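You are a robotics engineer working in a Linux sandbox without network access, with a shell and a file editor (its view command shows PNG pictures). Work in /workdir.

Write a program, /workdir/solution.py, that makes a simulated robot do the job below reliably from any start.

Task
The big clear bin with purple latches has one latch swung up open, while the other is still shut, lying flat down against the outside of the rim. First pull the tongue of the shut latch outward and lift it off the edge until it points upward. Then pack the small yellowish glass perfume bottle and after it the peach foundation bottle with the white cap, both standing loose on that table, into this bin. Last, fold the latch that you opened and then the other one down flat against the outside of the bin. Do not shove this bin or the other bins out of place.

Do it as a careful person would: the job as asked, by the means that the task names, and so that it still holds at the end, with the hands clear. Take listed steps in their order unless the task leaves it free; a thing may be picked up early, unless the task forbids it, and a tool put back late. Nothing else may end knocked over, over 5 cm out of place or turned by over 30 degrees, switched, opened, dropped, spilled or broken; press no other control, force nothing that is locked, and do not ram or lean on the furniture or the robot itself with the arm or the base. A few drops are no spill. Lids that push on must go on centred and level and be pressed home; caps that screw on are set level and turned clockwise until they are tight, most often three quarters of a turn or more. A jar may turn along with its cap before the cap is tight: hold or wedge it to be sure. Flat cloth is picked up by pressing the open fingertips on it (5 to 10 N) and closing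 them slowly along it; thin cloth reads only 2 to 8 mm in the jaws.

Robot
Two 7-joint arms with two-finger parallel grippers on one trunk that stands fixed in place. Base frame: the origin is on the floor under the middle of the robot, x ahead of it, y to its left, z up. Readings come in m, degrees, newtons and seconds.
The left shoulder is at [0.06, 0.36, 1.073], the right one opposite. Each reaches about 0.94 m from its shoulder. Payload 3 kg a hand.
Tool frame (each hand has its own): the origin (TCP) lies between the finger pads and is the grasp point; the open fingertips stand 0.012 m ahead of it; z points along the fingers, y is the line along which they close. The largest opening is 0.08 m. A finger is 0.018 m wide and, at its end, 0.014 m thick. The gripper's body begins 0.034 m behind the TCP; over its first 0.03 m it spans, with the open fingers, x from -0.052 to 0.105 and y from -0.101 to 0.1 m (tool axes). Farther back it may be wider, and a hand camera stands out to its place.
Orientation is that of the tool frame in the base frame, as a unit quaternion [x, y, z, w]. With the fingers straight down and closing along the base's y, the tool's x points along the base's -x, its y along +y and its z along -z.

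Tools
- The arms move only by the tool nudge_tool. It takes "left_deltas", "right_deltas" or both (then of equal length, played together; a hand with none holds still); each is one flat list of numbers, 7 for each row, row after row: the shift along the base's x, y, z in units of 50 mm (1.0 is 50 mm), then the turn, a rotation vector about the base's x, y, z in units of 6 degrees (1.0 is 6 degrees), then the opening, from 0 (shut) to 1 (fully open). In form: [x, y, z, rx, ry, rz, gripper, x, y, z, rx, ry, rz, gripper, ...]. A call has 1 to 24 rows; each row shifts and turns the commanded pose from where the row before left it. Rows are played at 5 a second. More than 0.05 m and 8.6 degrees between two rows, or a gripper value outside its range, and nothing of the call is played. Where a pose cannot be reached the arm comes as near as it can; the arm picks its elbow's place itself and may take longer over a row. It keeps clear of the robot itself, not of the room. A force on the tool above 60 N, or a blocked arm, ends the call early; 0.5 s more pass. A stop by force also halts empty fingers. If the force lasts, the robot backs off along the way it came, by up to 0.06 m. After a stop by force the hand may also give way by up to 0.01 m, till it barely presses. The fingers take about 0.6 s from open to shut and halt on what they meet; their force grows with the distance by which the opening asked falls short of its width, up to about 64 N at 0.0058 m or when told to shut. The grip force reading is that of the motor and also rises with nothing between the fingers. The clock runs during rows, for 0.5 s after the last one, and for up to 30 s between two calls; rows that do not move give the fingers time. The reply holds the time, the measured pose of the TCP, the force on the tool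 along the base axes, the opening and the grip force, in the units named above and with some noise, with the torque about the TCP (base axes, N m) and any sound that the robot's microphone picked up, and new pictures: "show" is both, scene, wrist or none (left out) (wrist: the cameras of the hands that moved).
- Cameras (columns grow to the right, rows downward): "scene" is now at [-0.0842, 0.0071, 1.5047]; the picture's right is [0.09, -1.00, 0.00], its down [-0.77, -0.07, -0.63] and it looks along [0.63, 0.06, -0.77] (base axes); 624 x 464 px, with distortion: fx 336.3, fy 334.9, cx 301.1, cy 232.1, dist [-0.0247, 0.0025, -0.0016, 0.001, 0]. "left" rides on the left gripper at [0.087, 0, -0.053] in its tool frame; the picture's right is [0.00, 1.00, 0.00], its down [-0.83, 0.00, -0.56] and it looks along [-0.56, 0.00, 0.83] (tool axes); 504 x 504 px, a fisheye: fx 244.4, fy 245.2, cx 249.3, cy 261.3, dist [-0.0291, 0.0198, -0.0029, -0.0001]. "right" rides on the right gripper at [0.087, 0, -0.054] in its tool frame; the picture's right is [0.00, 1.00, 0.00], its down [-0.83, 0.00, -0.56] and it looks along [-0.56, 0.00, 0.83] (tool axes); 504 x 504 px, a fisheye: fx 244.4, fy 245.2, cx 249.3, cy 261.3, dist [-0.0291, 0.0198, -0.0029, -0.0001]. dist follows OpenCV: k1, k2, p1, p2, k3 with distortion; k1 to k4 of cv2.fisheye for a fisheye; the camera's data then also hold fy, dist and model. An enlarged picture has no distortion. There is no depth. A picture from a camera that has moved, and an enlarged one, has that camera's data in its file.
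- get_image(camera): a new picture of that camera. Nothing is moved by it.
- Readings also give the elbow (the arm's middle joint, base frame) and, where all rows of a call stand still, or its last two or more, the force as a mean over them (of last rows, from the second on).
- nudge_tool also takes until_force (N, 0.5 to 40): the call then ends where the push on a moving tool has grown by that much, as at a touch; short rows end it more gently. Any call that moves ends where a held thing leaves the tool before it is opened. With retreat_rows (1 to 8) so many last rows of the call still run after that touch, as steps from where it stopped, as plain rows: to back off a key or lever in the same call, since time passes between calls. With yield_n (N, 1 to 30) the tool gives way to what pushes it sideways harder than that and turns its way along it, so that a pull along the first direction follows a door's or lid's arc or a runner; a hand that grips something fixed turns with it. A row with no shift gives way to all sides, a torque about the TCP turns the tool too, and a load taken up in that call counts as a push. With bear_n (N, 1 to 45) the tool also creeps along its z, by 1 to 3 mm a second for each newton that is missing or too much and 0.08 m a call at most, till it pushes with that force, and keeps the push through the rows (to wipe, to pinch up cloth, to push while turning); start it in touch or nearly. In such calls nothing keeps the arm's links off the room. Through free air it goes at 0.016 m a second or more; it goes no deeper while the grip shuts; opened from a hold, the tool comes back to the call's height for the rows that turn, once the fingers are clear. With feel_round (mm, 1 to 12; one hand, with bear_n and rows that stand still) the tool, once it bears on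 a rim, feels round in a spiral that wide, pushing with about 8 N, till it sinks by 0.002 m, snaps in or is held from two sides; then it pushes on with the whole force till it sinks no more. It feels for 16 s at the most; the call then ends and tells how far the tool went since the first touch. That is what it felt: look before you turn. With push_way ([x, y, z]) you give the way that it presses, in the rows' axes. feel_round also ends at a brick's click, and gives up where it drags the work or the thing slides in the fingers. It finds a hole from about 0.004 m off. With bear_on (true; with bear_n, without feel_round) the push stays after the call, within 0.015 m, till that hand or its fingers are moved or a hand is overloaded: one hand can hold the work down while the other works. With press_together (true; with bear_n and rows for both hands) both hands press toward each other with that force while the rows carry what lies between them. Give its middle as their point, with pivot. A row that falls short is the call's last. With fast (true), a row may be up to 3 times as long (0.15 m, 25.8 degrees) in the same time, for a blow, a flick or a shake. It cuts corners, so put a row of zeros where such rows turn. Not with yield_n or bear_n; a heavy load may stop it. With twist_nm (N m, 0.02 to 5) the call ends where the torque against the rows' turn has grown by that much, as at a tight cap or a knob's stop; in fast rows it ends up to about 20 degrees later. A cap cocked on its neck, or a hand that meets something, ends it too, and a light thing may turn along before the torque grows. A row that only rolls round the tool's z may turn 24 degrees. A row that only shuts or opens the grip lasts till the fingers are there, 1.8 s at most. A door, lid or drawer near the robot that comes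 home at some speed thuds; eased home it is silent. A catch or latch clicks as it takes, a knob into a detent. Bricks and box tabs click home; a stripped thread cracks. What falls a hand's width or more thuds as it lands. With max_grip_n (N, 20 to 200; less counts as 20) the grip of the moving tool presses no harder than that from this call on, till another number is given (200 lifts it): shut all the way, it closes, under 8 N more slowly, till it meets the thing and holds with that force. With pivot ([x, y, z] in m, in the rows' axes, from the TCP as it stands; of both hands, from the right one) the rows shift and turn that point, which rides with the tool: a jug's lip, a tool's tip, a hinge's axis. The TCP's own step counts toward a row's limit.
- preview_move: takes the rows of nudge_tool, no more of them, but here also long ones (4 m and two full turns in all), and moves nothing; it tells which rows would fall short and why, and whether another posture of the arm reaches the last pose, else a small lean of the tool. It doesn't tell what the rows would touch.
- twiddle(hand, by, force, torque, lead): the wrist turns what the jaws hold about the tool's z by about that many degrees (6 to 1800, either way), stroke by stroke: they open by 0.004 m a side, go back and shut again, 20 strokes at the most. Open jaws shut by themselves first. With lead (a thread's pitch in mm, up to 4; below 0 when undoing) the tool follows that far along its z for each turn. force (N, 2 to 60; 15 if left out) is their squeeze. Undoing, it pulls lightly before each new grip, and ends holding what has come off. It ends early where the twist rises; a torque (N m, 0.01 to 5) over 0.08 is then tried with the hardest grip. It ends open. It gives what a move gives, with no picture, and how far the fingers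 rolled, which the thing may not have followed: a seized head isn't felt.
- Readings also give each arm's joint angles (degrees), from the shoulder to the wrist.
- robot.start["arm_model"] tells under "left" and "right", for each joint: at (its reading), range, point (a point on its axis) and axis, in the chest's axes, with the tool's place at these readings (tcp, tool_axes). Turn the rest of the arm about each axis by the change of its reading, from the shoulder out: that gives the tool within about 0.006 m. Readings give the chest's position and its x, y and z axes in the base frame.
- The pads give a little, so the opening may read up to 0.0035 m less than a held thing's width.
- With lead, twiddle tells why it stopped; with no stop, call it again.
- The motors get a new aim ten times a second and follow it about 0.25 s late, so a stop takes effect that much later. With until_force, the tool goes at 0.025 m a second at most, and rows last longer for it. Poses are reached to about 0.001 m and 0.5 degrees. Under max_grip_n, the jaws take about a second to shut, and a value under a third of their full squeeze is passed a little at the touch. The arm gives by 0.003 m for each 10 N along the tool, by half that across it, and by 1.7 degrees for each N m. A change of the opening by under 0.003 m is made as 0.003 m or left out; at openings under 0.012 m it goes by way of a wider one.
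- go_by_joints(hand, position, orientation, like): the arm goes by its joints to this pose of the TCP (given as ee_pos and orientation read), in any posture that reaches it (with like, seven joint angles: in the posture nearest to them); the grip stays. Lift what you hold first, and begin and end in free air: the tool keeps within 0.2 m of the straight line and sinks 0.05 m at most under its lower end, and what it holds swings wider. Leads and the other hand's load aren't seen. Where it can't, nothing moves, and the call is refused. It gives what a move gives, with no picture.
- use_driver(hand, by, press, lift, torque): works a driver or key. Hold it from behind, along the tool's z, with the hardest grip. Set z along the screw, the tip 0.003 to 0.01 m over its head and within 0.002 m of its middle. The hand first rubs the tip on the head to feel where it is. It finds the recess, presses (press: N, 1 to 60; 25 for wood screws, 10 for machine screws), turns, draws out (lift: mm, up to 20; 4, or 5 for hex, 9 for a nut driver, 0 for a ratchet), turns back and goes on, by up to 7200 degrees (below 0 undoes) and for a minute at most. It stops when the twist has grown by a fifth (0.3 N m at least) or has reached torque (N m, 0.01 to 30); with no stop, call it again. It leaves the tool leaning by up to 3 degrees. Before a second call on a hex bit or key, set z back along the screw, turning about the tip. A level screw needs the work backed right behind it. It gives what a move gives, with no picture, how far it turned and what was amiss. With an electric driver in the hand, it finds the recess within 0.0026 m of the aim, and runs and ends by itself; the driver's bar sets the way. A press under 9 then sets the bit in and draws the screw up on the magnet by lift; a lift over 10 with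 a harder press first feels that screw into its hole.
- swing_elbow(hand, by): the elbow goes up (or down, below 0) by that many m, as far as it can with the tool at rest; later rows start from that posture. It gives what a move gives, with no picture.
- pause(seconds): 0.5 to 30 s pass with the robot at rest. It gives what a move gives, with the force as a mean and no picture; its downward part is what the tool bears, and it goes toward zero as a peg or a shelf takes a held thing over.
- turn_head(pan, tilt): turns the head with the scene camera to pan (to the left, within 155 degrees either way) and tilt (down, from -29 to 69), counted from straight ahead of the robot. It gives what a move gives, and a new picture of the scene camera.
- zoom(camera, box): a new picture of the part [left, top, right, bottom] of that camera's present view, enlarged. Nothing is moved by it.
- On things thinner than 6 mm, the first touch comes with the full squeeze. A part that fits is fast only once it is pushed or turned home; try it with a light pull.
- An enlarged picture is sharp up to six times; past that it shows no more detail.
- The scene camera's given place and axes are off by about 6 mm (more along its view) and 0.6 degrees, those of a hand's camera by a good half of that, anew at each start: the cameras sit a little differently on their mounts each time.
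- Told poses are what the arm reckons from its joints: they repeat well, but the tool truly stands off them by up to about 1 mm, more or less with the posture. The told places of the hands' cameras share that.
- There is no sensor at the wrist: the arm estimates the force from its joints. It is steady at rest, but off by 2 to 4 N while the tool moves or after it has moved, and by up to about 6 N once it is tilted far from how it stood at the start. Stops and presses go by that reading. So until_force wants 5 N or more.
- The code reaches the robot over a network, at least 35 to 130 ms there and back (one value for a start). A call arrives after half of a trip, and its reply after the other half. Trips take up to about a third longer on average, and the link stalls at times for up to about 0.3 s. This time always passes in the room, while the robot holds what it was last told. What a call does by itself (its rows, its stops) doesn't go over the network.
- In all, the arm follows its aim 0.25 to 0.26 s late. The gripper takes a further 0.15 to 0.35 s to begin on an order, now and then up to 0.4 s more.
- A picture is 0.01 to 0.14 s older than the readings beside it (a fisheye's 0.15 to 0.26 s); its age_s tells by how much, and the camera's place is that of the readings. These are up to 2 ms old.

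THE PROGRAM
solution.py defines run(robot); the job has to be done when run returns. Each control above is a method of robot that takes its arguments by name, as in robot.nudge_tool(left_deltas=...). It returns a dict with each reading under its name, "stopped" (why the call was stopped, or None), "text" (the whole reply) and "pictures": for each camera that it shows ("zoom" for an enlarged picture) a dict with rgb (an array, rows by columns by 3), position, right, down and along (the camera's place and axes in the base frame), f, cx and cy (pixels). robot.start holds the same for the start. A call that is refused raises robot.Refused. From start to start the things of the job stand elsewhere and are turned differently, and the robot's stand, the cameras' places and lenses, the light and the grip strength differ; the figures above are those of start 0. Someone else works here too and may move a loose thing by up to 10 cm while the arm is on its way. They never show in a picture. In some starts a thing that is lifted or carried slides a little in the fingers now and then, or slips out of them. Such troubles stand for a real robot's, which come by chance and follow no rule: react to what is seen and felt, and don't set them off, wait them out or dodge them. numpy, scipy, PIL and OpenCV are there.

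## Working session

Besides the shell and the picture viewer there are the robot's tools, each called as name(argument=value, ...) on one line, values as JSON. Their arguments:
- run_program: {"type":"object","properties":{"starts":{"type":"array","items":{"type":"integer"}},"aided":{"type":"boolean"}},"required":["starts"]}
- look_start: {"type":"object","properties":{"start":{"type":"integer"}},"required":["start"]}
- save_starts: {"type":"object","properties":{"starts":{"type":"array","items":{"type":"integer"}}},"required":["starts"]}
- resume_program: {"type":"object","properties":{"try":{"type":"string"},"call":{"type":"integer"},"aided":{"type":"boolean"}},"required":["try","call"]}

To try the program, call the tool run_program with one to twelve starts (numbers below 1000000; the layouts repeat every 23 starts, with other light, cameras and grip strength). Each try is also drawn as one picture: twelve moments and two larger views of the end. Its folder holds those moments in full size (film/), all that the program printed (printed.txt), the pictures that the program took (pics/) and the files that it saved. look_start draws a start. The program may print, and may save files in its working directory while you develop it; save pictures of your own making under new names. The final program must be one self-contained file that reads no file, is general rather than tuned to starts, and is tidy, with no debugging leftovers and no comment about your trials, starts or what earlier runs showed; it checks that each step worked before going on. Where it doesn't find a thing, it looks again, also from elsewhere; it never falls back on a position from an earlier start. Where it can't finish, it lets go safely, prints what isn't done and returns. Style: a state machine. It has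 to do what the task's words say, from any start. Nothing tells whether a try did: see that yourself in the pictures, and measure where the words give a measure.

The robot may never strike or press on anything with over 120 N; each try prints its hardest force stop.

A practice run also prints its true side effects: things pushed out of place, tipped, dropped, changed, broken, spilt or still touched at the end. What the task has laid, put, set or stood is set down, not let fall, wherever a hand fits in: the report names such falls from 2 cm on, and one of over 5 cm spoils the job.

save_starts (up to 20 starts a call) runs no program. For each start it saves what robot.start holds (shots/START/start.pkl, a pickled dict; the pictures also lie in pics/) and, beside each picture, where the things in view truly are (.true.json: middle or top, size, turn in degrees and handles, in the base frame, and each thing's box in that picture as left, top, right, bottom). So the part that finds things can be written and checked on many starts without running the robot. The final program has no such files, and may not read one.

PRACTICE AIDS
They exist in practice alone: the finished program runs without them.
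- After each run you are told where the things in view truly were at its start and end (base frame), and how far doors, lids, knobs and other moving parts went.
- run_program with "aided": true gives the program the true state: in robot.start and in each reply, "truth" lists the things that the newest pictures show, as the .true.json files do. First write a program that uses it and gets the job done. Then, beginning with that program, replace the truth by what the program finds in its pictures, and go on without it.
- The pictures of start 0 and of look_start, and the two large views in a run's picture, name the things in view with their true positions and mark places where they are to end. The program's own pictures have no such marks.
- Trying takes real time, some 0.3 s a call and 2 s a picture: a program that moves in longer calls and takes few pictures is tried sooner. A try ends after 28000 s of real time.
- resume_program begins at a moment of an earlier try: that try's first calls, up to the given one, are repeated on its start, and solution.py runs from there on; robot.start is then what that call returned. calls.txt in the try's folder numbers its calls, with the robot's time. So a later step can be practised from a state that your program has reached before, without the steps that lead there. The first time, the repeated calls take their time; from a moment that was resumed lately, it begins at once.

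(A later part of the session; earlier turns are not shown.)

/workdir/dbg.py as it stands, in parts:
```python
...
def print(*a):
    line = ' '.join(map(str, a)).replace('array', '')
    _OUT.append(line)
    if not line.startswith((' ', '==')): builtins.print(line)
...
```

```bash
cd /workdir && cat src/g_arm.py && cat sq.py && cat ed.py && cat dbg.py && cat tr.sh
```

```text
# ---------------------------------------------------------------- moving an arm

class Arm:
    """One arm. A pose is a pair: the TCP's place and the tool's axes as the columns of a matrix."""

    ROWS_PER_CALL = 24
    REACH_MARGIN = 0.018
    MOST_FOLDED = 0.38

    def __init__(self, robot, side):
        self.robot, self.side = robot, side
        self.mount = None
        self.read(robot.start)
        self.aim = self.pose
        self.opening = min(self.width, MAX_OPENING)
        self.camera = (robot.start['pictures'][side]['position'] - self.pose[0]) @ self.pose[1]

        model = robot.start['arm_model'][side]
        joints, finger_axis = np.array(model['point']), np.array(model['tool_axes'][2])
        self.shoulder = robot.start['chest position'] + joints[0] @ np.array(robot.start['chest axes'])
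        self.length = np.linalg.norm(joints[3] - joints[0]) + np.linalg.norm(joints[5] - joints[3])
        wrist_to_tcp = np.array(model['tcp']) - joints[5]
        self.wrist_back = wrist_to_tcp @ finger_axis
        self.wrist_aside = np.linalg.norm(np.cross(wrist_to_tcp, finger_axis))
        self.rest = self.shoulder + [0.24, 0.26 * np.sign(self.shoulder[1]), 0.15], hand_down([1, 0, 0])

    def read(self, reply):
        self.reply = reply
        self.pose = (np.array(reply[f'{self.side}_ee_pos'], float),
                     Rotation.from_quat(reply[f'{self.side}_orientation']).as_matrix())
        self.width = reply[f'{self.side}_width']

    def toward(self, point, swing=0.0):
        """The level direction from the shoulder to a point, turned by some degrees."""
        return heading(bearing(point - self.shoulder) + swing)

    def spare_reach(self, pose):
        """How far the arm is from being stretched at a pose."""
        place, axes = pose
        flange = (place - self.wrist_back * axes[:, 2] - self.shoulder) @ axes
        return self.length - np.hypot(flange[2], np.hypot(*flange[:2]) - self.wrist_aside)

    def reaches(self, *poses):
        return all(self.spare_reach(pose) >= self.REACH_MARGIN for pose in poses)

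    def is_cramped(self, pose):
        """Whether the wrist comes so near the shoulder that the elbow may have to give way to the side."""
        return self.spare_reach(pose) > self.MOST_FOLDED

    def leaned(self, pose, about, most=40):
        """The pose, swung about a point toward the shoulder as far as it takes to reach it."""
        axis = np.cross(pose[1][:, 2], about - self.shoulder)
        poses = [swung(pose, about, axis, degrees) for degrees in range(0, most + 1, 5)]
        return next((pose for pose in poses if self.spare_reach(pose) > 0.025), poses[-1])

    def drawn_in(self, pose):
        """The pose, shifted toward the shoulder as far as it takes to reach it."""
        place, axes = pose
        for _ in range(4):
            place = place - max(self.REACH_MARGIN + 0.001 - self.spare_reach((place, axes)), 0) * self.toward(place)
        return place, axes

    def view_of(self, target, distance, slope, swing):
        """A pose whose camera sees a target along a line `slope` degrees off the vertical."""
        ahead = self.toward(target, swing)
        axes = hand_down(ahead, max(slope - 28, 0))
        eye = target + distance * (np.cos(np.radians(slope)) * UP - np.sin(np.radians(slope)) * ahead)
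        return self.drawn_in((eye - axes @ self.camera, axes))

    def swing_of(self, pose):
        """How far a pose turns the hand from looking away from the shoulder, within what the wrist allows."""
        place, axes = pose
        return (bearing(-axes[:, 0]) - bearing(place - self.shoulder) + 115) % 360 - 115

    def route(self, pose, height, start=None):
        """Poses that lead up to a height, across, and down to a pose, without winding up the wrist."""
        ends = raised(start or self.aim, height), raised(pose, height)
        first, last = (self.drawn_in(self.leaned(end, end[0], 20)) for end in ends)
        swings = self.swing_of(first), self.swing_of(last)
        if np.ptp(swings) < 100:
            return [first, last, pose]
        midway = (first[0] + last[0]) / 2
        return [first, self.drawn_in((midway, hand_down(self.toward(midway, np.mean(swings))))), last, pose]

    def rows(self, poses, step, swing):
        rows = []
        for before, after in zip([self.aim, *poses], poses):
            shift, spin = after[0] - before[0], spin_between(before, after)
            count = int(np.ceil(max(np.linalg.norm(shift) / step, np.linalg.norm(spin) / swing, 1e-6)))
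            rows += [[*shift / count / 0.05, *spin / count / 6, self.opening / MAX_OPENING]] * count
        return rows

    def deltas(self, rows):
        return {f'{self.side}_deltas': [float(value) for row in rows for value in row]}

    def can_follow(self, poses):
        if not self.reaches(*poses):
            return False
        try:
            reply = self.robot.preview_move(**self.deltas(self.rows(poses, 0.25, 60)))
        except self.robot.Refused:
            return False
        return 'fall short' not in reply['text']

    def follow(self, poses, step=0.04, swing=8.0, settle=0, **options):
        """Go through the poses. False if the move was stopped or fell short."""
        rows = self.rows(poses, step, swing) + [[0] * 6 + [self.opening / MAX_OPENING]] * settle
        for first in range(0, len(rows), self.ROWS_PER_CALL):
            self.read(self.robot.nudge_tool(**self.deltas(rows[first:first + self.ROWS_PER_CALL]), **options))
            if self.reply['stopped'] or 'out of reach' in self.reply['text']:
                self.aim = self.pose
                return False
        self.aim = poses[-1]
        return True

    def go(self, *poses, **options):
        """Go through poses where nothing should stop the hand."""
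        if not self.follow(poses, **options):
            raise self.stoppage()

    def stoppage(self):
        return Trouble(f'the {self.side} hand did not get through: {self.reply["stopped"] or "out of reach"}')

    def arrive(self, *poses, **options):
        """Go through poses in free air, and count further moves from where the hand is measured to be."""
        self.go(*poses, settle=2, **options)
        self.aim = self.pose

    def is_tangled(self):
        """Whether the shoulder, the upper arm or the forearm has rolled by over a quarter turn."""
        return np.abs(self.reply[f'{self.side}_joint angles'][:5:2]).max() > 90

    def untangle(self):
        """Go to rest by the joints, in the posture that the arm began with."""
        place, axes = self.rest
        self.read(self.robot.go_by_joints(hand=self.side, position=place.tolist(),
                                          orientation=Rotation.from_matrix(axes).as_quat().tolist(),
                                          like=self.robot.start[f'{self.side}_joint angles']))
        self.aim = self.pose

    def jaws(self, opening, **options):
        self.opening = float(np.clip(opening, 0, MAX_OPENING))
        self.follow([self.aim], settle=2, **options)

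    def look(self):
        data = self.robot.get_image(camera=self.side)['pictures'][self.side]
        return Picture(data) if self.mount is None else Picture(data, self.mount)


def shift_together(robot, shifts):
    """Shift both hands at once, slowly."""
    deltas = {}
    for arm, shift in shifts.items():
        step = np.linalg.norm(shift) / (Arm.ROWS_PER_CALL - 0.5)
        deltas.update(arm.deltas(arm.rows([shifted(arm.aim, shift)], step, 1)))
    reply = robot.nudge_tool(**deltas)
    for arm in shifts:
        arm.read(reply)
        arm.aim = arm.pose

np.set_printoptions(precision=3, suppress=True, linewidth=200)
def run(robot):
    def show(tag, r):
        g = robot.get_image(camera='left')
        T = [(t['name'][:6], t['centre'], t.get('now', t.get('tilt'))) for t in g.get('truth', []) if t['name'] == 'brow kit bin' or ('latch' in t['name'] and t['centre'][1] < 0.2)]
        t = r['text']
        print(tag, '%.1f' % r['t'], r['left_ee_pos'], r['left_force'], 'w', r['left_width'], 'g', r['left_grip_force'], r['stopped'], t[t.find('ound') - 1:][:50].split('\n')[0] if 'ound' in t else '', T)
    show('start', robot.start)
    for o in (0.027, 0.021, 0.015, 0):
        show(o, robot.nudge_tool(left_deltas=([0] * 6 + [o / 0.08]) * 3, max_grip_n=55))
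    show('open', robot.nudge_tool(left_deltas=([0] * 6 + [0.034 / 0.08]) * 3))
    for i in range(4):
        show('up', robot.nudge_tool(left_deltas=[0, 0, 0.355, 0, 0, 0, 0.034 / 0.08]))
def sub(path, old, new, count=1):
    path = path if '/' in path or path in ('dbg.py',) else [f for f in __import__('glob').glob('/workdir/src/*.py') if f.split('/')[-1][0] == path][0]
    s = open(path).read()
    assert s.count(old) >= 1, ('missing', old[:60])
    assert count is None or s.count(old) == count, ('count', s.count(old), old[:60])
    open(path, 'w').write(s.replace(old, new))
def between(path, start, end, new):
    path = [f for f in __import__('glob').glob('/workdir/src/*.py') if f.split('/')[-1][0] == path][0]
    s = open(path).read(); i = s.index(start); j = len(s) if end is None else s.index(end, i)
    open(path, 'w').write(s[:i] + new + s[j:])


# ---- development tracing
import pickle, time as _time
np.set_printoptions(precision=3, suppress=True, linewidth=200)
_LOG = []; _STATES = []
def _trace():
    def wrap(name):
        f = getattr(Job, name)
        def g(self, *a, **k):
            print('==', name, 't=%.0f' % max(m.reply['t'] for m in self.arms))
            if name in ('pick', 'set_aside', 'stow', 'rake'):
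                _STATES.append((name, [(l.hinge, l.out, l.angle) for l in self.bin.latches], self.table.around, self.table.bare.copy(), self.bin_spots,
                                {k.name: (b.base, b.axis) for k, b in self.loose.items()}, {k.name: (b.base, b.axis) for k, b in self.packed.items()}))
            return f(self, *a, **k)
        setattr(Job, name, g)
    for s in State:
        if hasattr(Job, s.name.lower()): wrap(s.name.lower())
    fb = find_bottle
    def find_bottle_(views, kind, places, on_table=True, standing=(True, False)):
        b, sure = fb(views, kind, places, on_table, standing)
        print('   find', kind.name[:4], len(views), None if b is None else (int(b.standing), b.middle), '%.2f' % sure, [((b.middle - t['centre']) * 1000).round(0) for t in views[-1].picture.data[0]['truth'] if kind.name in t['name'] and b is not None])
        _LOG.append(('find', kind.name, [v.picture.data for v in views], places[[0, -1]], on_table, None if b is None else (b.base, b.axis), sure, views[0].known))
        return b, sure
    globals()['find_bottle'] = find_bottle_
    pi = Picture.__init__
    def pinit(self, data, mount=np.zeros(6)):
        pi(self, data, mount); self.data = ({k: v for k, v in data.items() if k != 'rgb'}, mount, cv2.imencode('.png', data['rgb'])[1])
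    Picture.__init__ = pinit
    ti = TableView.__init__
    def tinit(self, picture, points):
        ti(self, picture, points); self.known = points[::3].astype(np.float32)
    TableView.__init__ = tinit
    def look_(self):
        r = self.robot.get_image(camera=self.side); data = dict(r['pictures'][self.side])
        data['truth'] = [t for t in r.get('truth', []) if 'bottle' in t['name'] or 'latch' in t['name'] or 'cream' in t['name']]
        data['pose'] = self.pose
        return Picture(data) if self.mount is None else Picture(data, self.mount)
    Arm.look = look_
    ml = measure_latch
    def ml_(pictures, *a):
        L, m = ml(pictures, *a); print('   latch', len(pictures), L.hinge, '%.1f' % L.angle, [(((L.hinge - t['pivot']) * 1000).round(1), t['now']) for t in pictures[-1].data[0]['truth'] if 'pivot' in t and np.linalg.norm(L.hinge - t['pivot']) < 0.1]); return L, m
    globals()['measure_latch'] = ml_
    fp = find_latch_pair
    def fp_(P):
        r = fp(P); print('   pair', len(P), [l.hinge for l in r]); return r
    globals()['find_latch_pair'] = fp_
    fc = find_cartons
    def fc_(*a):
        r = fc(*a); print('   cartons', r); return r
    globals()['find_cartons'] = fc_
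    fo = Arm.follow
    def fo_(self, poses, **k):
        r = fo(self, poses, **k)
        if not r or 'max_grip_n' in k or k.get('until_force',99)<11 or k.get('swing')==1 or 'ound' in self.reply['text']:
            t = self.reply['text']
            print('   ', self.side, r, self.pose[0], 'to', poses[-1][0], 'lean %.0f' % np.degrees(np.arccos(np.clip(-self.pose[1][2, 2], -1, 1))), 'w %.1f' % (self.width * 1000), np.array(self.reply[self.side + '_force']), 'tq %.2f g %.0f' % (np.linalg.norm(self.reply[self.side + '_ft_torque']), self.reply[self.side + '_grip_force']), str(self.reply['stopped']).replace('the force on the tool changed by as much as was asked', 'touch')[:130], t[t.find('ound') - 1:][:50].split('\n')[0] if 'ound' in t else '')
        return r
    Arm.follow = fo_
    re = Arm.untangle
    def re_(self):
        before = self.reply[self.side + '_elbow']; re(self); print('    elbow', before, self.reply[self.side + '_elbow'], self.reply[self.side + '_joint angles'], self.reply['stopped'])
    Arm.untangle = re_
    cf = Arm.can_follow
    def cf_(self, poses):
        r = cf(self, poses)
        if not r: print('    cannot', self.side, poses[-1][0], [round(self.spare_reach(p), 3) for p in poses])
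        return r
    Arm.can_follow = cf_
_trace()
import builtins
_OUT = []
def print(*a):
    line = ' '.join(map(str, a)).replace('array', '')
    _OUT.append(line)
    if not line.startswith((' ', '==')): builtins.print(line)
def run(robot):
    try: Job(robot).run()
    finally:
        pickle.dump(({k: v if k != 'pictures' else {c: {'position': p['position']} for c, p in v.items()} for k, v in robot.start.items()}, _STATES), open('states.pkl', 'wb')); pickle.dump(_LOG, open('log.pkl', 'wb')); open('trace.txt', 'w').write('\n'.join(_OUT) + '\n')
#!/bin/bash
grep -v "cannot\|latch [36]\|cartons\|== find_\|== survey\|pair" runs/$1/trace.txt | sed 's/stopped in row [0-9]* ([a-z]* hand)://; s/; the commanded.*//; s/ tq .* g [0-9]*//; s/None//; s/  */ /g; s/\[ /[/g; s/the force on the tool changed by as much as was asked/touch/' | cut -c1-125
```

```bash
cd /workdir && sed -n 270,310p src/j_job.py; cat src/a_base.py; ls runs/077_start458120 runs/077_start458120/film; cat runs/077_start458120/printed.txt; wc -l runs/077_start458120/calls.txt
```

```text
    def find_cartons(self):
        """Look for level places in the bin. Those seen before still count if a bottle now hides them."""
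        latch = self.bin.latch(0)
        over = self.bin.centre + (RIM_HEIGHT + 0.1) * UP
        arm = self.best_arm((over, hand_down(latch.ahead)))
        for shifts in ((-0.06, 0.06), (-0.1, 0, 0.1)):
            poses = [arm.drawn_in((over + shift * latch.out, hand_down(latch.ahead))) for shift in shifts]
            pictures = self.pictures_from(arm, poses)
            spots = find_cartons(pictures, self.bin.centre, self.bin.axes) if len(pictures) > 1 else []
            if len(spots) >= len(self.bin_spots):
                self.bin_spots = spots
            if len(self.bin_spots) > 2:
                break
        if not self.bin_spots:
            raise Trouble('no level place for the bottles is seen in the bin')
        return State.CHECK_PACKED if self.to_pack()[0] in self.unseen_in_bin else State.SURVEY_TABLE

    def survey_table(self):
        """Find the loose bottles and the bare table: beside the shut latch first, then all round the bin."""
        self.loose = {}
        latch = self.bin.latch(0)
        everywhere = grid(self.table.around, 0.9, 0.005).reshape(-1, 3)
        everywhere = everywhere[cdist(everywhere, [arm.shoulder for arm in self.arms]).min(1) < 1.0]
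        everywhere = everywhere[count_near(everywhere, self.misses, 0.08) < 2]
        for out, ahead in ((0.27, 0), (0.1, -0.15), (0.5, -0.15), (0.75, 0), (-0.19, -0.3), (-0.55, 0)):
            target = latch.at(out, -HINGE_HEIGHT) + ahead * latch.ahead
            try:
                arm = self.best_arm((target + 0.2 * latch.out, hand_down(latch.ahead)))
                views = self.look_at(arm, target, 0.55, 36, (-30, 0, 30))
            except Trouble:
                continue
            for view in views:
                self.table.add(view)
            on_table = (self.table.at(self.table.room(), everywhere) > -0.08) & ~self.bin.covers(everywhere, -0.015)
            for kind in self.to_pack():
                if kind not in self.loose and on_table.any():
                    bottle, sure = find_bottle(views, kind, everywhere[on_table])
                    if sure > SURE:
                        self.loose[kind] = bottle
                        self.unseen_in_bin.pop(kind, None)
"""Open the bin's shut latch, pack two bottles into the bin, fold both latches down."""
from collections import Counter
from copy import copy
from dataclasses import dataclass, replace
from enum import Enum, auto
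from functools import partial
from itertools import islice, product

import cv2
import numpy as np
from scipy.optimize import least_squares
from scipy.spatial.distance import cdist
from scipy.spatial.transform import Rotation

UP = np.array([0.0, 0.0, 1.0])
MM = 0.001

# The bin and its latches.
HINGE_SPAN = 0.376       # from one hinge to the other
HINGE_HEIGHT = 0.177     # over the table
RIM_HEIGHT = 0.180
RIM_WIDTH = 0.014        # from the hinge to the rim's inner edge
RIM_OVERHANG = 0.035     # over the foot of the wall, at most
BIN_HALF = np.array([0.1285, 0.185])
LATCH_HALF_WIDTH = 0.045
TONGUE_LENGTH = 0.0223
TONGUE_RADIUS = 0.00185
BARREL_RADIUS = 0.00285
CARTON_HALF = np.array([0.0675, 0.026])
CLUTTER_HEIGHT = 0.13    # of the other bins with what is in them
CLUTTER_RIM = 0.11       # the height of their rims
CLUTTER_FLARE = 0.04     # how far their rims may stand out over what looks like bare table

# The robot.
STAND_RADIUS = 0.35      # its column and foot lie within this
MAX_OPENING = 0.08
BOTTLE_OPENING = 0.06    # around a bottle
SNUG_OPENING = 0.044     # around the top of its cap, where room is short
FINGERTIP = 0.012        # ahead of the TCP
FINGER_BACKS = np.array(list(product((-0.012, 0.012), (-0.045, 0.045), [-0.02])))   # their corners, when snug


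class Trouble(Exception):
    """A step did not work out."""


# ---------------------------------------------------------------- geometry

def unit(v):
    v = np.asarray(v, float)
    return v / np.linalg.norm(v, axis=-1, keepdims=True)


def turn(axis, degrees):
    return Rotation.from_rotvec(unit(axis) * degrees, degrees=True).as_matrix()


def level(v):
    return np.asarray(v, float) * [1, 1, 0]


def heading(degrees):
    angle = np.radians(degrees)
    return np.stack([np.cos(angle), np.sin(angle), 0 * angle], -1)


def bearing(v):
    return float(np.degrees(np.arctan2(v[1], v[0])))


def count_near(points, others, radius):
    """For each of the points: how many of the others lie within a radius of it, seen from above."""
    return (cdist(level(points), level(np.reshape(others, (-1, 3)))) < radius).sum(1)


def hand_down(ahead, lean=0.0):
    """Tool axes with the fingers down and the camera looking toward `ahead`; `lean` points them that way."""
    x = -unit(level(ahead))
    y = np.cross(-UP, x)
    return turn(y, -lean) @ np.column_stack([x, y, -UP])


def swung(pose, about, axis, degrees):
    """The pose, turned about an axis through a point."""
    spin = turn(axis, degrees)
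    return about + spin @ (pose[0] - about), spin @ pose[1]


def raised(pose, height):
    """The pose, moved up to a height if it is under it."""
    place, axes = pose
    return place + max(height - place[2], 0) * UP, axes


def shifted(pose, by):
    return pose[0] + by, pose[1]


def lifted(pose, by):
    return shifted(pose, by * UP)


def spin_between(first, last):
    """The rotation vector, in degrees, from one pose to another."""
    return Rotation.from_matrix(last[1] @ first[1].T).as_rotvec(degrees=True)


def poses_between(first, last, count):
    spin = spin_between(first, last)
    return [(first[0] + share * (last[0] - first[0]),
             Rotation.from_rotvec(share * spin, degrees=True).as_matrix() @ first[1])
            for share in np.linspace(0, 1, count)]
runs/077_start458120:
calls.txt
film
film.png
pics
printed.txt
solution.py

runs/077_start458120/film:
00_0s.png
01_24s.png
02_48s.png
03_73s.png
04_98s.png
05_126s.png
06_151s.png
07_192s.png
08_247s.png
09_314s.png
10_387s.png
11_484s.png
Done.
350 runs/077_start458120/calls.txt
```

```bash
cd /workdir && cat src/h_plan.py
```

```text
# ---------------------------------------------------------------- planning the bottles' moves

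SWINGS = sorted(range(-105, 151, 15), key=abs)
APPROACH = 0.05          # the hand comes down onto a bottle, and with one, from so far over it
SLIDE = 0.035            # how far a bottle may slide down in the fingers
SOUNDING = 0.04          # how far under the expected height a hand feels for what the bottle is to rest on
STAND_UP_LEAN = 45       # the hand leans back by this to take a lying bottle, and as far ahead to stand it up
STROKE = 0.07            # how far a bottle is drawn over the table at a time
RAKE_POSTURES = (40, 0.039), (20, 0.022)     # the hand's lean, and the TCP's height over the table
PULL_POSTURE = 50, 0.025                     # the hand's lean, and the TCP's depth under the bottle's top


@dataclass(frozen=True)
class Grip:
    """How a bottle sits in a hand, as it is when the bottle rests on something."""
    arm: Arm
    kind: Kind
    along: float         # from the bottle's base to the TCP
    lean: float
    points: int          # where the cap points: 0 up, 1 the way the camera looks, -1 back

    @property
    def opening(self):
        return SNUG_OPENING if self.along == self.kind.grips[1] else BOTTLE_OPENING

    def pose(self, spot, way):
        height = self.kind.radius + 0.002 if self.points else self.along
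        return spot + height * UP, hand_down(way, self.lean)

    def bottle(self, spot, way):
        if not self.points:
            return Bottle(self.kind, spot, UP)
        return Bottle(self.kind, spot + self.kind.radius * UP - self.along * self.points * way, self.points * way)

    def spine(self, pose):
        """Points along the bottle's axis when the hand is at a pose."""
        spot, way = np.zeros(3), heading(0)
        (place, axes), bottle = self.pose(spot, way), self.bottle(spot, way)
        heights = np.linspace(self.kind.radius, self.kind.height - self.kind.radius, 5)
        return pose[0] + (bottle.base + np.outer(heights, bottle.axis) - place) @ axes @ pose[1].T


@dataclass
class Move:
    """Take a bottle with the hand at one pose and set it down at another."""
    grip: Grip
    grasp: tuple
    target: tuple
    result: Bottle


@dataclass
class Stroke:
    """Draw a bottle over the table: a lying one with the shut fingertips behind it, a standing one in the jaws."""
    arm: Arm
    start: tuple
    back: np.ndarray     # the side that the hand comes from
    draw: np.ndarray     # how far and which way it moves

    @property
    def entry(self):
        """Where the hand comes down, clear of the rim that the bottle may be under."""
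        return shifted(self.start, RIM_OVERHANG * self.back + 0.03 * UP)


def cheapest_first(options):
    """The things from pairs of cost and thing, in the order of their costs."""
    return [thing for _, thing in sorted(options, key=lambda option: option[0])]


class Planner:
    """Works out how a loose bottle gets into the bin, one move at a time.

    A bottle goes in upright. So a lying one is stood up on the table first, after raking it into the open
    and turning it if need be; and one that the packing hand cannot take is first set where it can.
    """

    def __init__(self, arms, big_bin, table, bin_spots, others, blocked, tried_spots):
        self.arms, self.bin, self.table, self.blocked = arms, big_bin, table, blocked
        self.tried_spots = tried_spots
        self.others = np.vstack([np.empty((0, 3)), *map(bottle_obstacles, others)])
        self.bin_spots = [spot for spot in bin_spots if self.gap_to_others(spot[None])[0] > 0.028]
        self.known = np.vstack([big_bin.obstacles(), self.others])
        guessed = table.obstacles()
        self.guessed = guessed[~big_bin.covers(guessed, 0.03)]
        self.table_room = table.room()
        self.stowings, self.waysides = {}, {}

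    def gap_to_others(self, spots):
        return cdist(spots[:, :2], self.others[:, :2]).min(1, initial=1.0)

    def all_grasps(self, arm, bottle):
        """Grips, each with the pose that takes it and how awkward that is. The jaws straighten a twist."""
        kind = bottle.kind
        if bottle.leaning:
            return
        if bottle.standing:
            holds = [*product(kind.grips[:1], (0, -12, 12)), (kind.grips[1], 0)]
            for (along, twist), lean, swing in product(holds, (0, 12, 24, 40), SWINGS):
                grip, way = Grip(arm, kind, along, lean, 0), arm.toward(bottle.base, swing)
                pose = grip.pose(bottle.base, way)
                awkward = 600 * (along - kind.grips[0]) + 0.6 * abs(twist) + 0.4 * lean + 0.03 * abs(swing)
                yield grip, swung(pose, pose[0], way, twist), awkward
            return
        for twist, points, lean, along in product((0, -25, 25), (1, -1), (-STAND_UP_LEAN, -20, 0, 20),
                                                  (kind.grips[0], kind.height / 2, 0.025)):
            grip, way = Grip(arm, kind, along, lean, points), turn(UP, twist) @ (points * bottle.axis)
            spot = bottle.base + along * bottle.axis - kind.radius * UP
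            pose, far_back = grip.pose(spot, way), lean == -STAND_UP_LEAN
            under_palm = kind.height - along if lean * points < 0 else along
            if abs(lean) * under_palm > 1.2 or (far_back and (way @ arm.toward(spot) > 0.3 or arm.is_cramped(pose))):
                continue
            if far_back and points == 1:
                yield replace(grip, lean=STAND_UP_LEAN, points=0), pose, 0.3 * abs(twist)
            else:
                yield grip, pose, 40 + 0.3 * abs(twist) + 0.1 * abs(lean) + 100 * abs(along - kind.height / 2)

    def room(self, arm, pose):
        """The hand's gaps to what is known and to what is guessed; None if it cannot come down to the pose."""
        if not arm.reaches(pose, lifted(pose, APPROACH)):
            return None
        known = clearance(pose, self.known)
        return (known, clearance(pose, self.guessed)) if known > 0.005 else None

    def is_roomy(self, arm, pose):
        return min(self.room(arm, pose) or [0]) > 0.005

    def was_blocked(self, pose):
        return any(np.linalg.norm(level(pose[0] - stop[0])) < 0.02 and pose[0][2] < stop[0][2] + 0.002
                   and np.linalg.norm(spin_between(stop, pose)) < 20 for stop in self.blocked)

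    def grasps(self, bottle):
        """Grips with their poses, the best first: those with room to spare, and those that may meet a bin."""
        clear, doubtful = [], []
        around = bottle.nook or self.table
        room = around.room()
        for arm in self.arms:
            for grip, pose, awkward in self.all_grasps(arm, bottle):
                gaps = self.room(arm, pose)
                if not gaps or self.was_blocked(pose):
                    continue
                cost = awkward * MM - min(gaps[0], 0.015) - min(arm.spare_reach(pose), 0.1) / 20
                if gaps[1] > 0:
                    clear.append((cost - 2 * min(gaps[1], 0.01), (grip, pose)))
                else:
                    behind_fingers = around.at(room, pose[0] + FINGER_BACKS @ pose[1].T).min(initial=CLUTTER_FLARE)
                    doubtful.append(((grip.opening, cost - behind_fingers), (grip, pose)))
        return cheapest_first(clear), cheapest_first(doubtful)

    def set_downs(self, grip, spot):
        """Poses that rest the bottle on a spot, each with the bottle as it then is; the roomiest first."""
        options = []
        for swing in SWINGS:
            way = grip.arm.toward(spot, swing)
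            pose = grip.pose(spot, way)
            gap = min(self.room(grip.arm, lifted(pose, 0.003)) or [0])
            if gap > 0.005:
                options.append((0.03 * MM * abs(swing) - min(gap, 0.02), (pose, grip.bottle(spot, way))))
        return cheapest_first(options)

    def into_bin(self, grip):
        if grip not in self.stowings:
            firm = not grip.points and grip.along == grip.kind.grips[0] and grip.lean < 30
            options = (self.set_downs(grip, spot) for spot in self.bin_spots if firm)
            self.stowings[grip] = next(filter(None, options), [])[:3]
        return self.stowings[grip]

    def room_at(self, spots):
        """How far the bare table extends around each of the spots."""
        return np.min([self.table.at(self.table_room, spots), self.gap_to_others(spots), self.bin.gap(spots)], axis=0)

    def free_spots(self):
        spots = self.table.cells[::2, ::2].reshape(-1, 3)
        return spots[self.room_at(spots) > 0.055]

    def comfort(self, spots, arms):
        """How well each of the spots suits one of the arms, for room and for reach."""
        spare = [max(arm.spare_reach((spot + 0.15 * UP, hand_down(arm.toward(spot)))) for arm in arms)
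                 for spot in spots]
        return np.minimum(self.room_at(spots), 0.14) + 2 * np.minimum(spare, 0.035)

    def is_further(self, bottle):
        """Whether a standing bottle can go straight into the bin, or a lying one be stood up."""
        return any((self.into_bin(grip) if bottle.standing else not grip.points) and self.is_roomy(arm, pose)
                   and arm.spare_reach(lifted(pose, APPROACH)) > arm.REACH_MARGIN + 0.005
                   for arm in self.arms for grip, pose, awkward in self.all_grasps(arm, bottle)
                   if awkward < (13 if bottle.standing else 1))

    def onto_table(self, grip):
        """Set-downs on the table that bring the bottle further, on untried spots for choice."""
        if grip not in self.waysides:
            spots = self.free_spots()
            packer = min(self.arms, key=lambda arm: np.linalg.norm(self.bin.centre - arm.shoulder))
            tried = count_near(spots, self.tried_spots[-2:], 0.05) > 0
            spots = spots[np.argsort(0.02 * tried - self.comfort(spots, [grip.arm if grip.points else packer]))]
            options = (option for spot in spots[:60] for option in self.set_downs(grip, spot)[:15 if grip.points else 1]
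                       if self.is_further(option[1]))
            self.waysides[grip] = list(islice(options, 3))
            if not self.waysides[grip] and grip.lean == STAND_UP_LEAN:
                self.waysides[grip] = self.onto_best(grip, spots)
        return self.waysides[grip]

    def onto_best(self, grip, spots, merits=0.0):
        spots = spots[np.argsort(-merits - self.comfort(spots, [grip.arm]))]
        return list(islice((option for spot in spots[:20] for option in self.set_downs(grip, spot)[:1]), 3))

    def remoteness(self, spots):
        return np.minimum(self.gap_to_others(spots), self.bin.gap(spots) - 0.1).clip(max=0.3)

    def out_of_the_way(self, bottle, grip):
        """Set-downs that bring a bottle well away from the other one and from the bin."""
        spots = self.free_spots()
        spots = spots[self.remoteness(spots) > self.remoteness(bottle.middle[None]) + 0.05]
        return self.onto_best(grip, spots, self.remoteness(spots) / 4)

    def moves(self, bottle, pack=True):
        """Moves that bring a bottle toward the bin, or without `pack` out of the way; the best first."""
        if bottle.overhung and self.strokes(bottle):
            return
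        clear, doubtful = self.grasps(bottle)
        destinations = [self.into_bin, self.onto_table] if pack else [partial(self.out_of_the_way, bottle)]
        choices = [(grasp, destination) for destination in destinations for grasp in clear]
        if bottle.standing or not self.strokes(bottle):
            choices += product(doubtful, destinations)
        for (grip, pose), destination in choices:
            for target, result in destination(grip):
                yield Move(grip, pose, target, result)

    def rakings(self, bottle):
        """Strokes that bring a lying bottle toward more room and reach, each with how awkward it is."""
        foot = bottle.middle - bottle.kind.radius * UP
        sides = np.outer((1, -1), np.cross(bottle.axis, UP))
        back = sides[np.argmax(self.comfort(foot + STROKE * sides, self.arms) + self.room_at(foot + STROKE * sides))]
        if self.table.at(self.table_room, foot + STROKE * back) < 0.015:
            return
        for arm, behind, along, veer, (lean, height) in product(
                self.arms, (0.033, 0.018, 0.003), (0, -0.035, 0.035), (0, -25, 25, -50, 50), RAKE_POSTURES):
            start = foot + along * bottle.axis - behind * back + height * UP, hand_down(turn(UP, veer) @ -back, lean)
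            awkward = 200 * abs(along) + 0.1 * abs(veer) + 100 * height - 1000 * behind
            yield Stroke(arm, start, back, STROKE * back), awkward

    def way_out(self, bottle):
        """The level direction away from the wall that a bottle stands or leans at."""
        if bottle.leaning:
            return -unit(level(bottle.axis))
        if self.bin.covers(bottle.base, 0.05):
            return self.bin.outward(bottle.base)
        ways = heading(np.arange(0, 360, 15))
        return heading(bearing(self.room_at(bottle.base + STROKE * ways) @ ways))

    def pulls(self, bottle):
        """Strokes that bring a standing or leaning bottle away from a wall, each with how awkward it is."""
        lean, depth = PULL_POSTURE
        back = self.way_out(bottle)
        place = bottle.base + (bottle.kind.height - depth) * bottle.axis + 0.004 * back
        draws = STROKE * heading(bearing(back) + np.arange(-45, 46, 15))
        rooms = self.room_at(bottle.base + draws)
        if rooms.max() < 0.035:
            return
        for arm, veer in product(self.arms, (0, -7, 7, -14, 14)):
            start = place, hand_down(turn(UP, veer) @ -back, lean)
            yield Stroke(arm, start, back, draws[np.argmax(rooms)]), abs(veer)

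    def strokes(self, bottle):
        """The strokes that there is room for, the best first."""
        options = []
        for stroke, awkward in self.pulls(bottle) if bottle.standing else self.rakings(bottle):
            gaps = stroke.arm.reaches(stroke.start) and self.room(stroke.arm, stroke.entry)
            if gaps and not self.was_blocked(stroke.entry):
                options.append((awkward * MM - 2 * min(gaps[1], 0.005), stroke))
        return cheapest_first(options)

    def carry(self, grip, start, target):
        """Poses that carry a held bottle to just over its target, no higher than need be."""
        points = np.vstack([self.known, self.guessed])

        def is_clear(pose):
            spine = np.vstack([grip.spine(pose), grip.spine(lifted(pose, -SLIDE))])
            return (spine[:, 2].min() > self.bin.centre[2] + grip.kind.radius and clearance(pose, points) > 0.008
                    and cdist(spine, points).min() > grip.kind.radius + 0.008)

        above = lifted(target, APPROACH)
        for height in self.bin.centre[2] + np.arange(0.1, 0.35, 0.02):
            way = grip.arm.route(above, height, start)
            if all(is_clear(pose) for ends in zip(way, way[1:-1]) for pose in poses_between(*ends, 20)):
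                break
        return way
```

```bash
cd /workdir && sed -n 310,335p src/j_job.py; cut -c1-170 runs/077_start458120/calls.txt | grep -n "" | sed -n 235,300p | cut -d: -f2- 
```

```text
                        self.unseen_in_bin.pop(kind, None)
            if len(self.loose) == len(self.to_pack()):
                break
        kind = self.to_pack()[0]
        if kind in self.loose:
            return State.PICK
        if not self.is_in_bin(kind):
            if kind not in self.unseen_in_bin:
                raise Trouble(f'the {kind.name} is nowhere in view')
            print(f'The {kind.name} left the fingers over the bin and is not on the table, but is not seen clearly.')
            self.packed[kind] = self.unseen_in_bin[kind]
        return self.next_step()

    def is_in_bin(self, kind):
        """Look into the bin for a bottle, and note it as packed if it is there."""
        near = np.mean([self.bin.centre, *self.bin_spots], axis=0)
        arm = self.best_arm((near, hand_down(self.bin.axes[:, 0])))
        places = grid(self.bin.centre, 0.23, 0.005).reshape(-1, 3)
        places = places[self.bin.covers(places, -0.02)]
        heights = self.bin_spots[0][2] - self.bin.centre[2], 0.005, 0.035, 0.075
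        for distance, slope in ((0.3, 32), (0.33, 15)):
            views = self.look_at(arm, level(near) + self.over_table(0.08) * UP, distance, slope, (-35, 0, 35))
            bottle, sure = max((find_bottle(views, kind, places + height * UP, on_table=False) for height in heights),
                               key=lambda found: found[1])
            if sure > SURE:
                self.packed[kind] = bottle
235 327.9 s nudge_tool
236 329.6 s nudge_tool
237 330.8 s nudge_tool
238 330.9 s preview_move
239 332.5 s nudge_tool
240 335.1 s nudge_tool
241 335.3 s get_image
242 335.4 s preview_move
243 337.1 s nudge_tool
244 338.3 s nudge_tool
245 338.4 s get_image
246 338.6 s preview_move
247 340.2 s nudge_tool
248 341.4 s nudge_tool
249 341.6 s get_image
250 342.8 s preview_move
251 343.6 s nudge_tool
252 346.9 s nudge_tool
253 347.0 s get_image
254 347.1 s preview_move
255 348.7 s nudge_tool
256 350.0 s nudge_tool
257 350.1 s get_image
258 350.2 s preview_move
259 351.9 s nudge_tool
260 353.1 s nudge_tool
261 353.2 s get_image
262 354.4 s preview_move
263 355.3 s nudge_tool
264 358.3 s nudge_tool
265 358.4 s get_image
266 358.6 s preview_move
267 359.8 s nudge_tool
268 361.0 s nudge_tool
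269 361.2 s get_image
270 361.3 s preview_move
271 362.8 s nudge_tool
272 364.0 s nudge_tool
273 364.1 s get_image
274 367.2 s nudge_tool
275 369.0 s nudge_tool
276 373.8 s nudge_tool
277 375.4 s nudge_tool
278 377.1 s nudge_tool
279 378.6 s nudge_tool
280 379.8 s nudge_tool
281 381.4 s nudge_tool
282 382.8 s nudge_tool
283 382.9 s preview_move
284 384.2 s nudge_tool
285 387.2 s nudge_tool
286 387.3 s get_image
287 387.5 s preview_move
288 388.8 s nudge_tool
289 390.1 s nudge_tool
290 390.2 s get_image
291 390.3 s preview_move
292 391.9 s nudge_tool
293 393.2 s nudge_tool
294 393.3 s get_image
295 396.8 s nudge_tool
296 400.0 s nudge_tool
297 405.4 s nudge_tool
298 406.3 s nudge_tool
299 409.9 s nudge_tool
300 415.4 s nudge_tool
```

```bash
cd /workdir && awk '{printf "%s:%s:%s ", $1, $2, substr($4,1,3)} END {print ""}' runs/077_start458120/calls.txt | fold -w 220 | sed -n 7,22p; ls runs/077_start458120/pics | tail -60 | tr '\n' ' '
```

```text
:134.2:nud 111:135.5:nud 112:135.6:pre 113:136.8:nud 114:139.9:nud 115:140.0:get 116:140.2:pre 117:141.7:nud 118:142.9:nud 119:143.1:get 120:143.2:pre 121:144.6:nud 122:145.8:nud 123:146.0:get 124:151.1:nud 125:151.2:pre
 126:152.0:nud 127:156.5:nud 128:156.6:get 129:156.7:pre 130:158.4:nud 131:159.6:nud 132:159.8:get 133:164.3:nud 134:164.4:pre 135:165.3:nud 136:169.3:nud 137:169.5:get 138:169.6:pre 139:171.2:nud 140:172.5:nud 141:172.6
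:get 142:172.7:pre 143:174.2:nud 144:175.4:nud 145:175.5:get 146:176.8:pre 147:177.6:nud 148:181.0:nud 149:181.2:get 150:181.3:pre 151:182.9:nud 152:184.2:nud 153:184.3:get 154:184.4:pre 155:186.2:nud 156:187.4:nud 157:1
87.5:get 158:191.6:nud 159:191.7:pre 160:191.9:pre 161:197.9:nud 162:199.0:nud 163:205.8:nud 164:206.0:get 165:209.3:nud 166:210.9:nud 167:212.5:nud 168:218.2:nud 169:221.6:nud 170:228.5:nud 171:233.2:nud 172:234.4:nud 1
73:236.8:nud 174:238.4:nud 175:239.7:nud 176:239.8:pre 177:241.4:nud 178:245.0:nud 179:245.2:get 180:245.3:pre 181:246.9:nud 182:248.2:nud 183:248.3:get 184:248.4:pre 185:250.1:nud 186:251.3:nud 187:251.5:get 188:252.7:p
re 189:253.5:nud 190:255.8:nud 191:255.9:get 192:256.0:pre 193:257.6:nud 194:259.1:nud 195:259.2:get 196:263.9:nud 197:264.0:pre 198:264.8:nud 199:268.9:nud 200:269.0:get 201:269.1:pre 202:270.6:nud 203:271.8:nud 204:271
.9:get 205:272.1:pre 206:273.7:nud 207:274.9:nud 208:275.0:get 209:275.7:pre 210:276.6:nud 211:279.8:nud 212:280.0:get 213:280.1:pre 214:281.7:nud 215:283.0:nud 216:283.1:get 217:283.2:pre 218:284.9:nud 219:286.1:nud 220
:286.2:get 221:290.9:nud 222:291.0:pre 223:291.3:pre 224:296.5:nud 225:301.9:nud 226:302.1:get 227:305.4:nud 228:307.0:nud 229:308.6:nud 230:314.2:nud 231:315.6:nud 232:322.0:nud 233:325.3:nud 234:326.5:nud 235:327.9:nud
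 236:329.6:nud 237:330.8:nud 238:330.9:pre 239:332.5:nud 240:335.1:nud 241:335.3:get 242:335.4:pre 243:337.1:nud 244:338.3:nud 245:338.4:get 246:338.6:pre 247:340.2:nud 248:341.4:nud 249:341.6:get 250:342.8:pre 251:343.6
:nud 252:346.9:nud 253:347.0:get 254:347.1:pre 255:348.7:nud 256:350.0:nud 257:350.1:get 258:350.2:pre 259:351.9:nud 260:353.1:nud 261:353.2:get 262:354.4:pre 263:355.3:nud 264:358.3:nud 265:358.4:get 266:358.6:pre 267:3
59.8:nud 268:361.0:nud 269:361.2:get 270:361.3:pre 271:362.8:nud 272:364.0:nud 273:364.1:get 274:367.2:nud 275:369.0:nud 276:373.8:nud 277:375.4:nud 278:377.1:nud 279:378.6:nud 280:379.8:nud 281:381.4:nud 282:382.8:nud 2
83:382.9:pre 284:384.2:nud 285:387.2:nud 286:387.3:get 287:387.5:pre 288:388.8:nud 289:390.1:nud 290:390.2:get 291:390.3:pre 292:391.9:nud 293:393.2:nud 294:393.3:get 295:396.8:nud 296:400.0:nud 297:405.4:nud 298:406.3:n
ud 299:409.9:nud 300:415.4:nud 301:420.8:nud 302:422.4:nud 303:424.3:nud 304:429.9:nud 305:430.0:pre 306:431.3:nud 307:434.9:nud 308:435.0:get 309:435.2:pre 310:436.4:nud 311:437.6:nud 312:437.8:get 313:437.9:pre 314:439
.3:nud 315:440.5:nud 316:440.7:get 317:440.9:pre 318:442.0:nud 319:445.9:nud 320:446.0:get 321:446.1:pre 322:447.5:nud 323:448.8:nud 324:448.9:get 325:449.1:pre 326:450.5:nud 327:451.7:nud 328:451.8:get 329:454.8:nud 330
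:456.4:nud 331:461.2:nud 332:462.7:nud 333:464.1:nud 334:465.7:nud 335:467.0:nud 336:468.7:nud 337:470.1:nud 338:470.3:pre 339:471.5:nud 340:474.7:nud 341:474.8:get 342:475.0:pre 343:476.4:nud 344:477.7:nud 345:477.8:get
 346:477.9:pre 347:479.4:nud 348:480.6:nud 349:480.7:get 350:484.4:nud 
222_left.json 222_left.png 226_left.json 226_left.png 232_right.json 232_right.png 236_right.json 236_right.png 240_right.json 240_right.png 245_right.json 245_right.png 249_right.json 249_right.png 253_right.json 253_right.png 260_left.json 260_left.png 277_left.json 277_left.png 281_left.json 281_left.png 285_left.json 285_left.png 289_left.json 289_left.png 294_left.json 294_left.png 298_left.json 298_left.png 302_left.json 302_left.png 306_left.json 306_left.png 310_left.json 310_left.png 325_left.json 325_left.png 329_left.json 329_left.png 333_left.json 333_left.png 349_left.json 349_left.png 353_left.json 353_left.png 357_left.json 357_left.png 361_left.json 361_left.png 365_left.json 365_left.png 369_left.json 369_left.png 383_left.json 383_left.png 387_left.json 387_left.png 391_left.json 391_left.png 
```

View /workdir/runs/077_start458120/film.png

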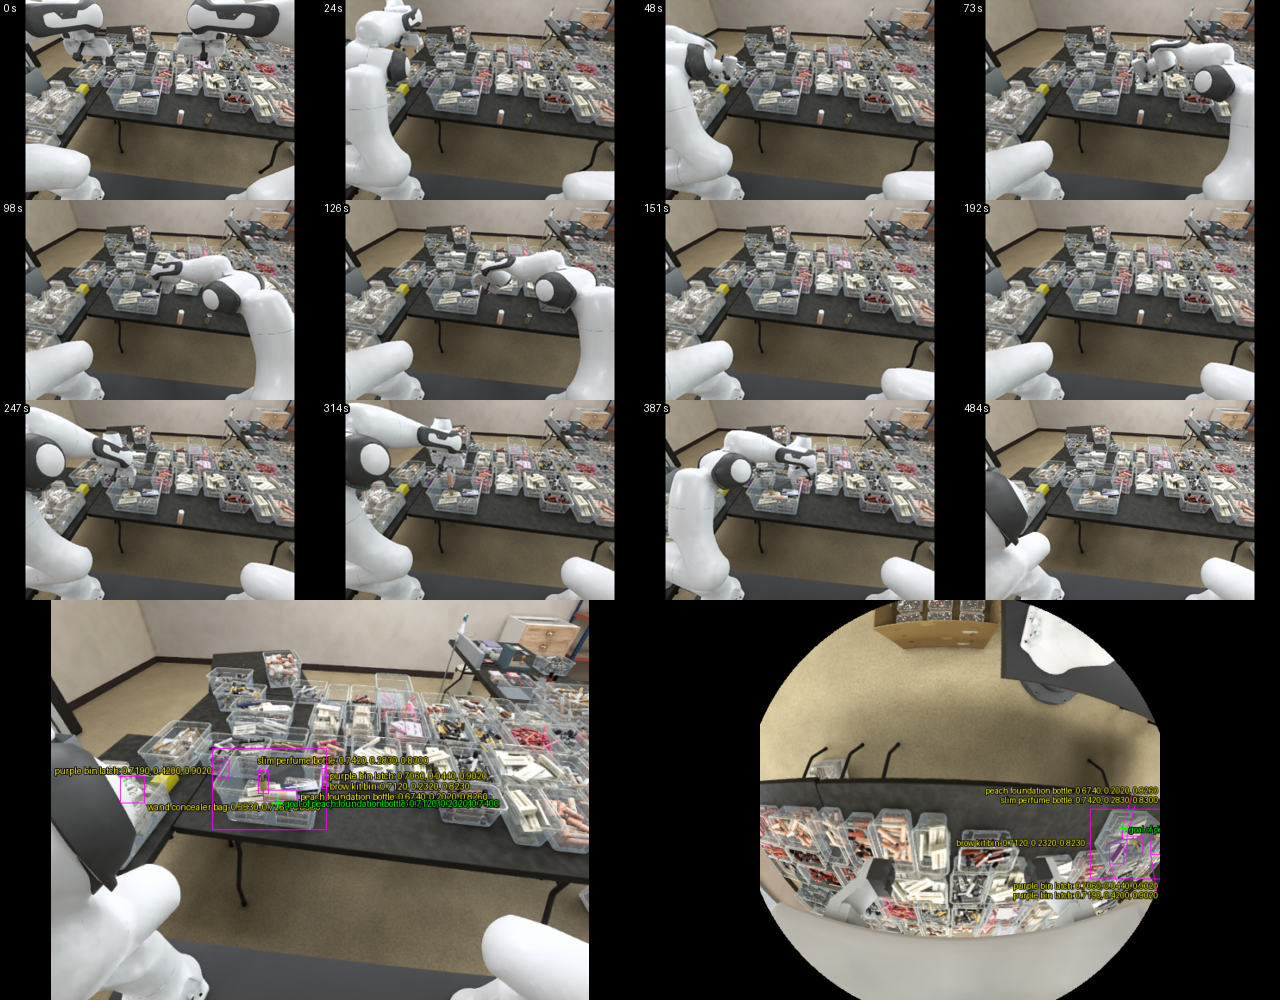

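```bash
cd /workdir && cat > solution.py <<'EOF'
import numpy as np
def run(robot):
    r = robot.start
    print(r['text'][:900])
    g = robot.get_image(camera='left')
    print([(t['name'][:10], t['centre'], {k: v for k, v in t.items() if k not in ('name', 'centre', 'box', 'size')}) for t in g.get('truth', []) if 'bottle' in t['name']])
    robot.zoom(camera='scene', box=[150, 100, 350, 280])
EOF
```

```text
(no output)
```

resume_program(try="077_start458120", call=234, aided=true)

```text
start 458120: the program ran to its end; ended at 327 s after 2 calls; force stops 0; side effects: foundations found is still touched; picture: runs/082_start458120/film.png
truly, at the start (base frame, m): purple bin latch middle [0.702, 0.042, 0.902], turned to 0.0 degrees (shut 0.0, open 180.0); slim perfume bottle middle [0.564, -0.287, 0.778], turned -63.0 degrees; brow kit bin middle [0.711, 0.23, 0.823], turned -3.0 degrees; peach foundation bottle middle [0.545, -0.097, 0.792], turned -14.0 degrees; purple bin latch middle [0.72, 0.418, 0.919], turned to 180.0 degrees (shut 0.0, open 180.0)
truly, at the end (base frame, m): purple bin latch middle [0.704, 0.045, 0.918], turned to 180.0 degrees (shut 0.0, open 180.0); slim perfume bottle middle [0.741, 0.285, 0.83], turned 10.0 degrees; brow kit bin middle [0.711, 0.233, 0.823], turned -2.0 degrees; peach foundation bottle middle [0.67, 0.3, 0.844], turned 27.0 degrees; purple bin latch middle [0.719, 0.421, 0.918], turned to 180.0 degrees (shut 0.0, open 180.0); cream brow kit middle [0.674, 0.298, 0.779], turned 105.0 degrees; cream brow kit middle [0.744, 0.285, 0.779], turned 109.0 degrees; mascara bag middle [0.661, 0.317, 0.755], turned 88.0 degrees; mascara bag middle [0.77, 0.313, 0.755], turned 88.0 degrees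; mascara bag middle [0.655, 0.151, 0.791], turned 84.0 degrees; navy brow kit middle [0.739, 0.136, 0.815], turned 106.0 degrees; mascara bag middle [0.654, 0.152, 0.755], turned 87.0 degrees; mascara bag middle [0.761, 0.145, 0.791], turned 88.0 degrees; mascara bag middle [0.762, 0.147, 0.755], turned 88.0 degrees; silver mascara middle [0.894, 0.394, 0.853], turned 17.0 degrees; silver mascara middle [0.939, 0.389, 0.853], turned 60.0 degrees
truly, parts that move: purple bin latch turns from 0 (shut) to 180 (open) degrees: 0 at the start, 0 to 0.4 on the way, 0.4 at the end; purple bin latch turns from 0 (shut) to 180 (open) degrees: 180 at the start, 180 to 180 on the way, 180 at the end; purple bin latch turns from 0 (shut) to 180 (open) degrees: 26 at the start, 26 to 180 on the way, 180 at the end; purple bin latch turns from 0 (shut) to 180 (open) degrees: 180 at the start, 180 to 180 on the way, 180 at the end
t: 326.5
left_ee_pos: [0.6721, 0.2987, 0.9022]
left_orientation: [0.05, 0.999, -0.001, 0.0]
left_force: [-0.2, 1.0, 0.6]
left_ft_torque: [-0.09, 0.06, 0.02]
left_width: 0.0354
left_grip_force: 24.7
left_joint angles: [-15.3, 25.3, 22.2, 112.4, -13.2, 44.7, 8.6]
left_elbow: [0.265, 0.3839, 1.3262]
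right_ee_pos: [0.3, -0.6199, 1.2234]
right_orientation: [-0.002, 1.0, 0.0, 0.0]
right_force: [-0.2, -0.8, 1.1]
right_ft_torque: [0.03, 0.14, 0.04]
right_width: 0.08
right_grip_force: 0.0
right_joint angles: [-29.3, -38.0, -12.8, 130.7, -7.8, 86.5, -39.2]
right_elbow: [-0.063, -0.3121, 1.3719]
left joints allow a turn about the tool's z of: [240.0, -120.0]
chest position: [0.0001, -0.0001, 1.073]
chest axes: [[1.0, 0.0, 0.0], [0.0, 1.0, 0.0], [0.0, 0.0, 1.0]]
head pan, tilt: [6.4, 43.2]
stopped in row 3 (left hand): the force on the tool changed by as much as was asked; the commanded pose now lie
[('slim perfu', [0.741, 0.285, 0.83], {'yaw': 10.0, 'tilt': 0, 'foot_top_z': [0.785, 0.875]}), ('peach foun', [0.67, 0.3, 0.844], {'yaw': 27.0, 'tilt': 1, 'foot_top_z': [0.784, 0.903]})]
```

```bash
cd /workdir && cat mont.py; python3 - <<'EOF'
from PIL import Image
names = [260, 277, 281, 285, 289, 294, 298, 302]
im = Image.new('RGB', (4*400, 2*400))
for i, n in enumerate(names):
    im.paste(Image.open(f'runs/077_start458120/pics/{n}_left.png').resize((400, 400)), (i % 4 * 400, i // 4 * 400))
im.save('v/b1.png')
EOF
grep -n "grips\|PERFUME =\|FOUNDATION =" src/d_table.py
```

```text
import sys,cv2,numpy as np
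def mont(files,out,cols=3,scale=1.0,labels=None):
    ims=[cv2.imread(f) if isinstance(f,str) else f for f in files]
    h=max(i.shape[0] for i in ims); w=max(i.shape[1] for i in ims)
    rows=(len(ims)+cols-1)//cols
    M=np.zeros((rows*h,cols*w,3),np.uint8)
    for k,i in enumerate(ims):
        i=i.copy()
        lab=labels[k] if labels else (files[k][-28:] if isinstance(files[k],str) else str(k))
        cv2.putText(i,str(lab),(3,14),0,0.45,(0,255,255),1)
        M[k//cols*h:k//cols*h+i.shape[0],k%cols*w:k%cols*w+i.shape[1]]=i
    if scale!=1: M=cv2.resize(M,None,fx=scale,fy=scale,interpolation=cv2.INTER_AREA if scale<1 else cv2.INTER_CUBIC)
    cv2.imwrite(out,M)
if __name__=='__main__':
    mont(sys.argv[4:],sys.argv[1],int(sys.argv[2]),float(sys.argv[3]))
28:    grips: tuple         # where to hold it: safely, and at a pinch
38:PERFUME = Kind('perfume bottle', radius=0.0185, height=0.09, band=(0.004, 0.057, 0.015),
39:               colours=(LIT_OLIVE, OLIVE), cap_from=0.066, cap_colour=SILVER, grips=(0.065, 0.085))
40:FOUNDATION = Kind('foundation bottle', radius=0.0175, height=0.118, band=(0.0, 0.085, 0.0175),
41:                  colours=(LIT_PEACH, PEACH), cap_from=0.085, cap_colour=WHITE, grips=(0.1, 0.112))
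```

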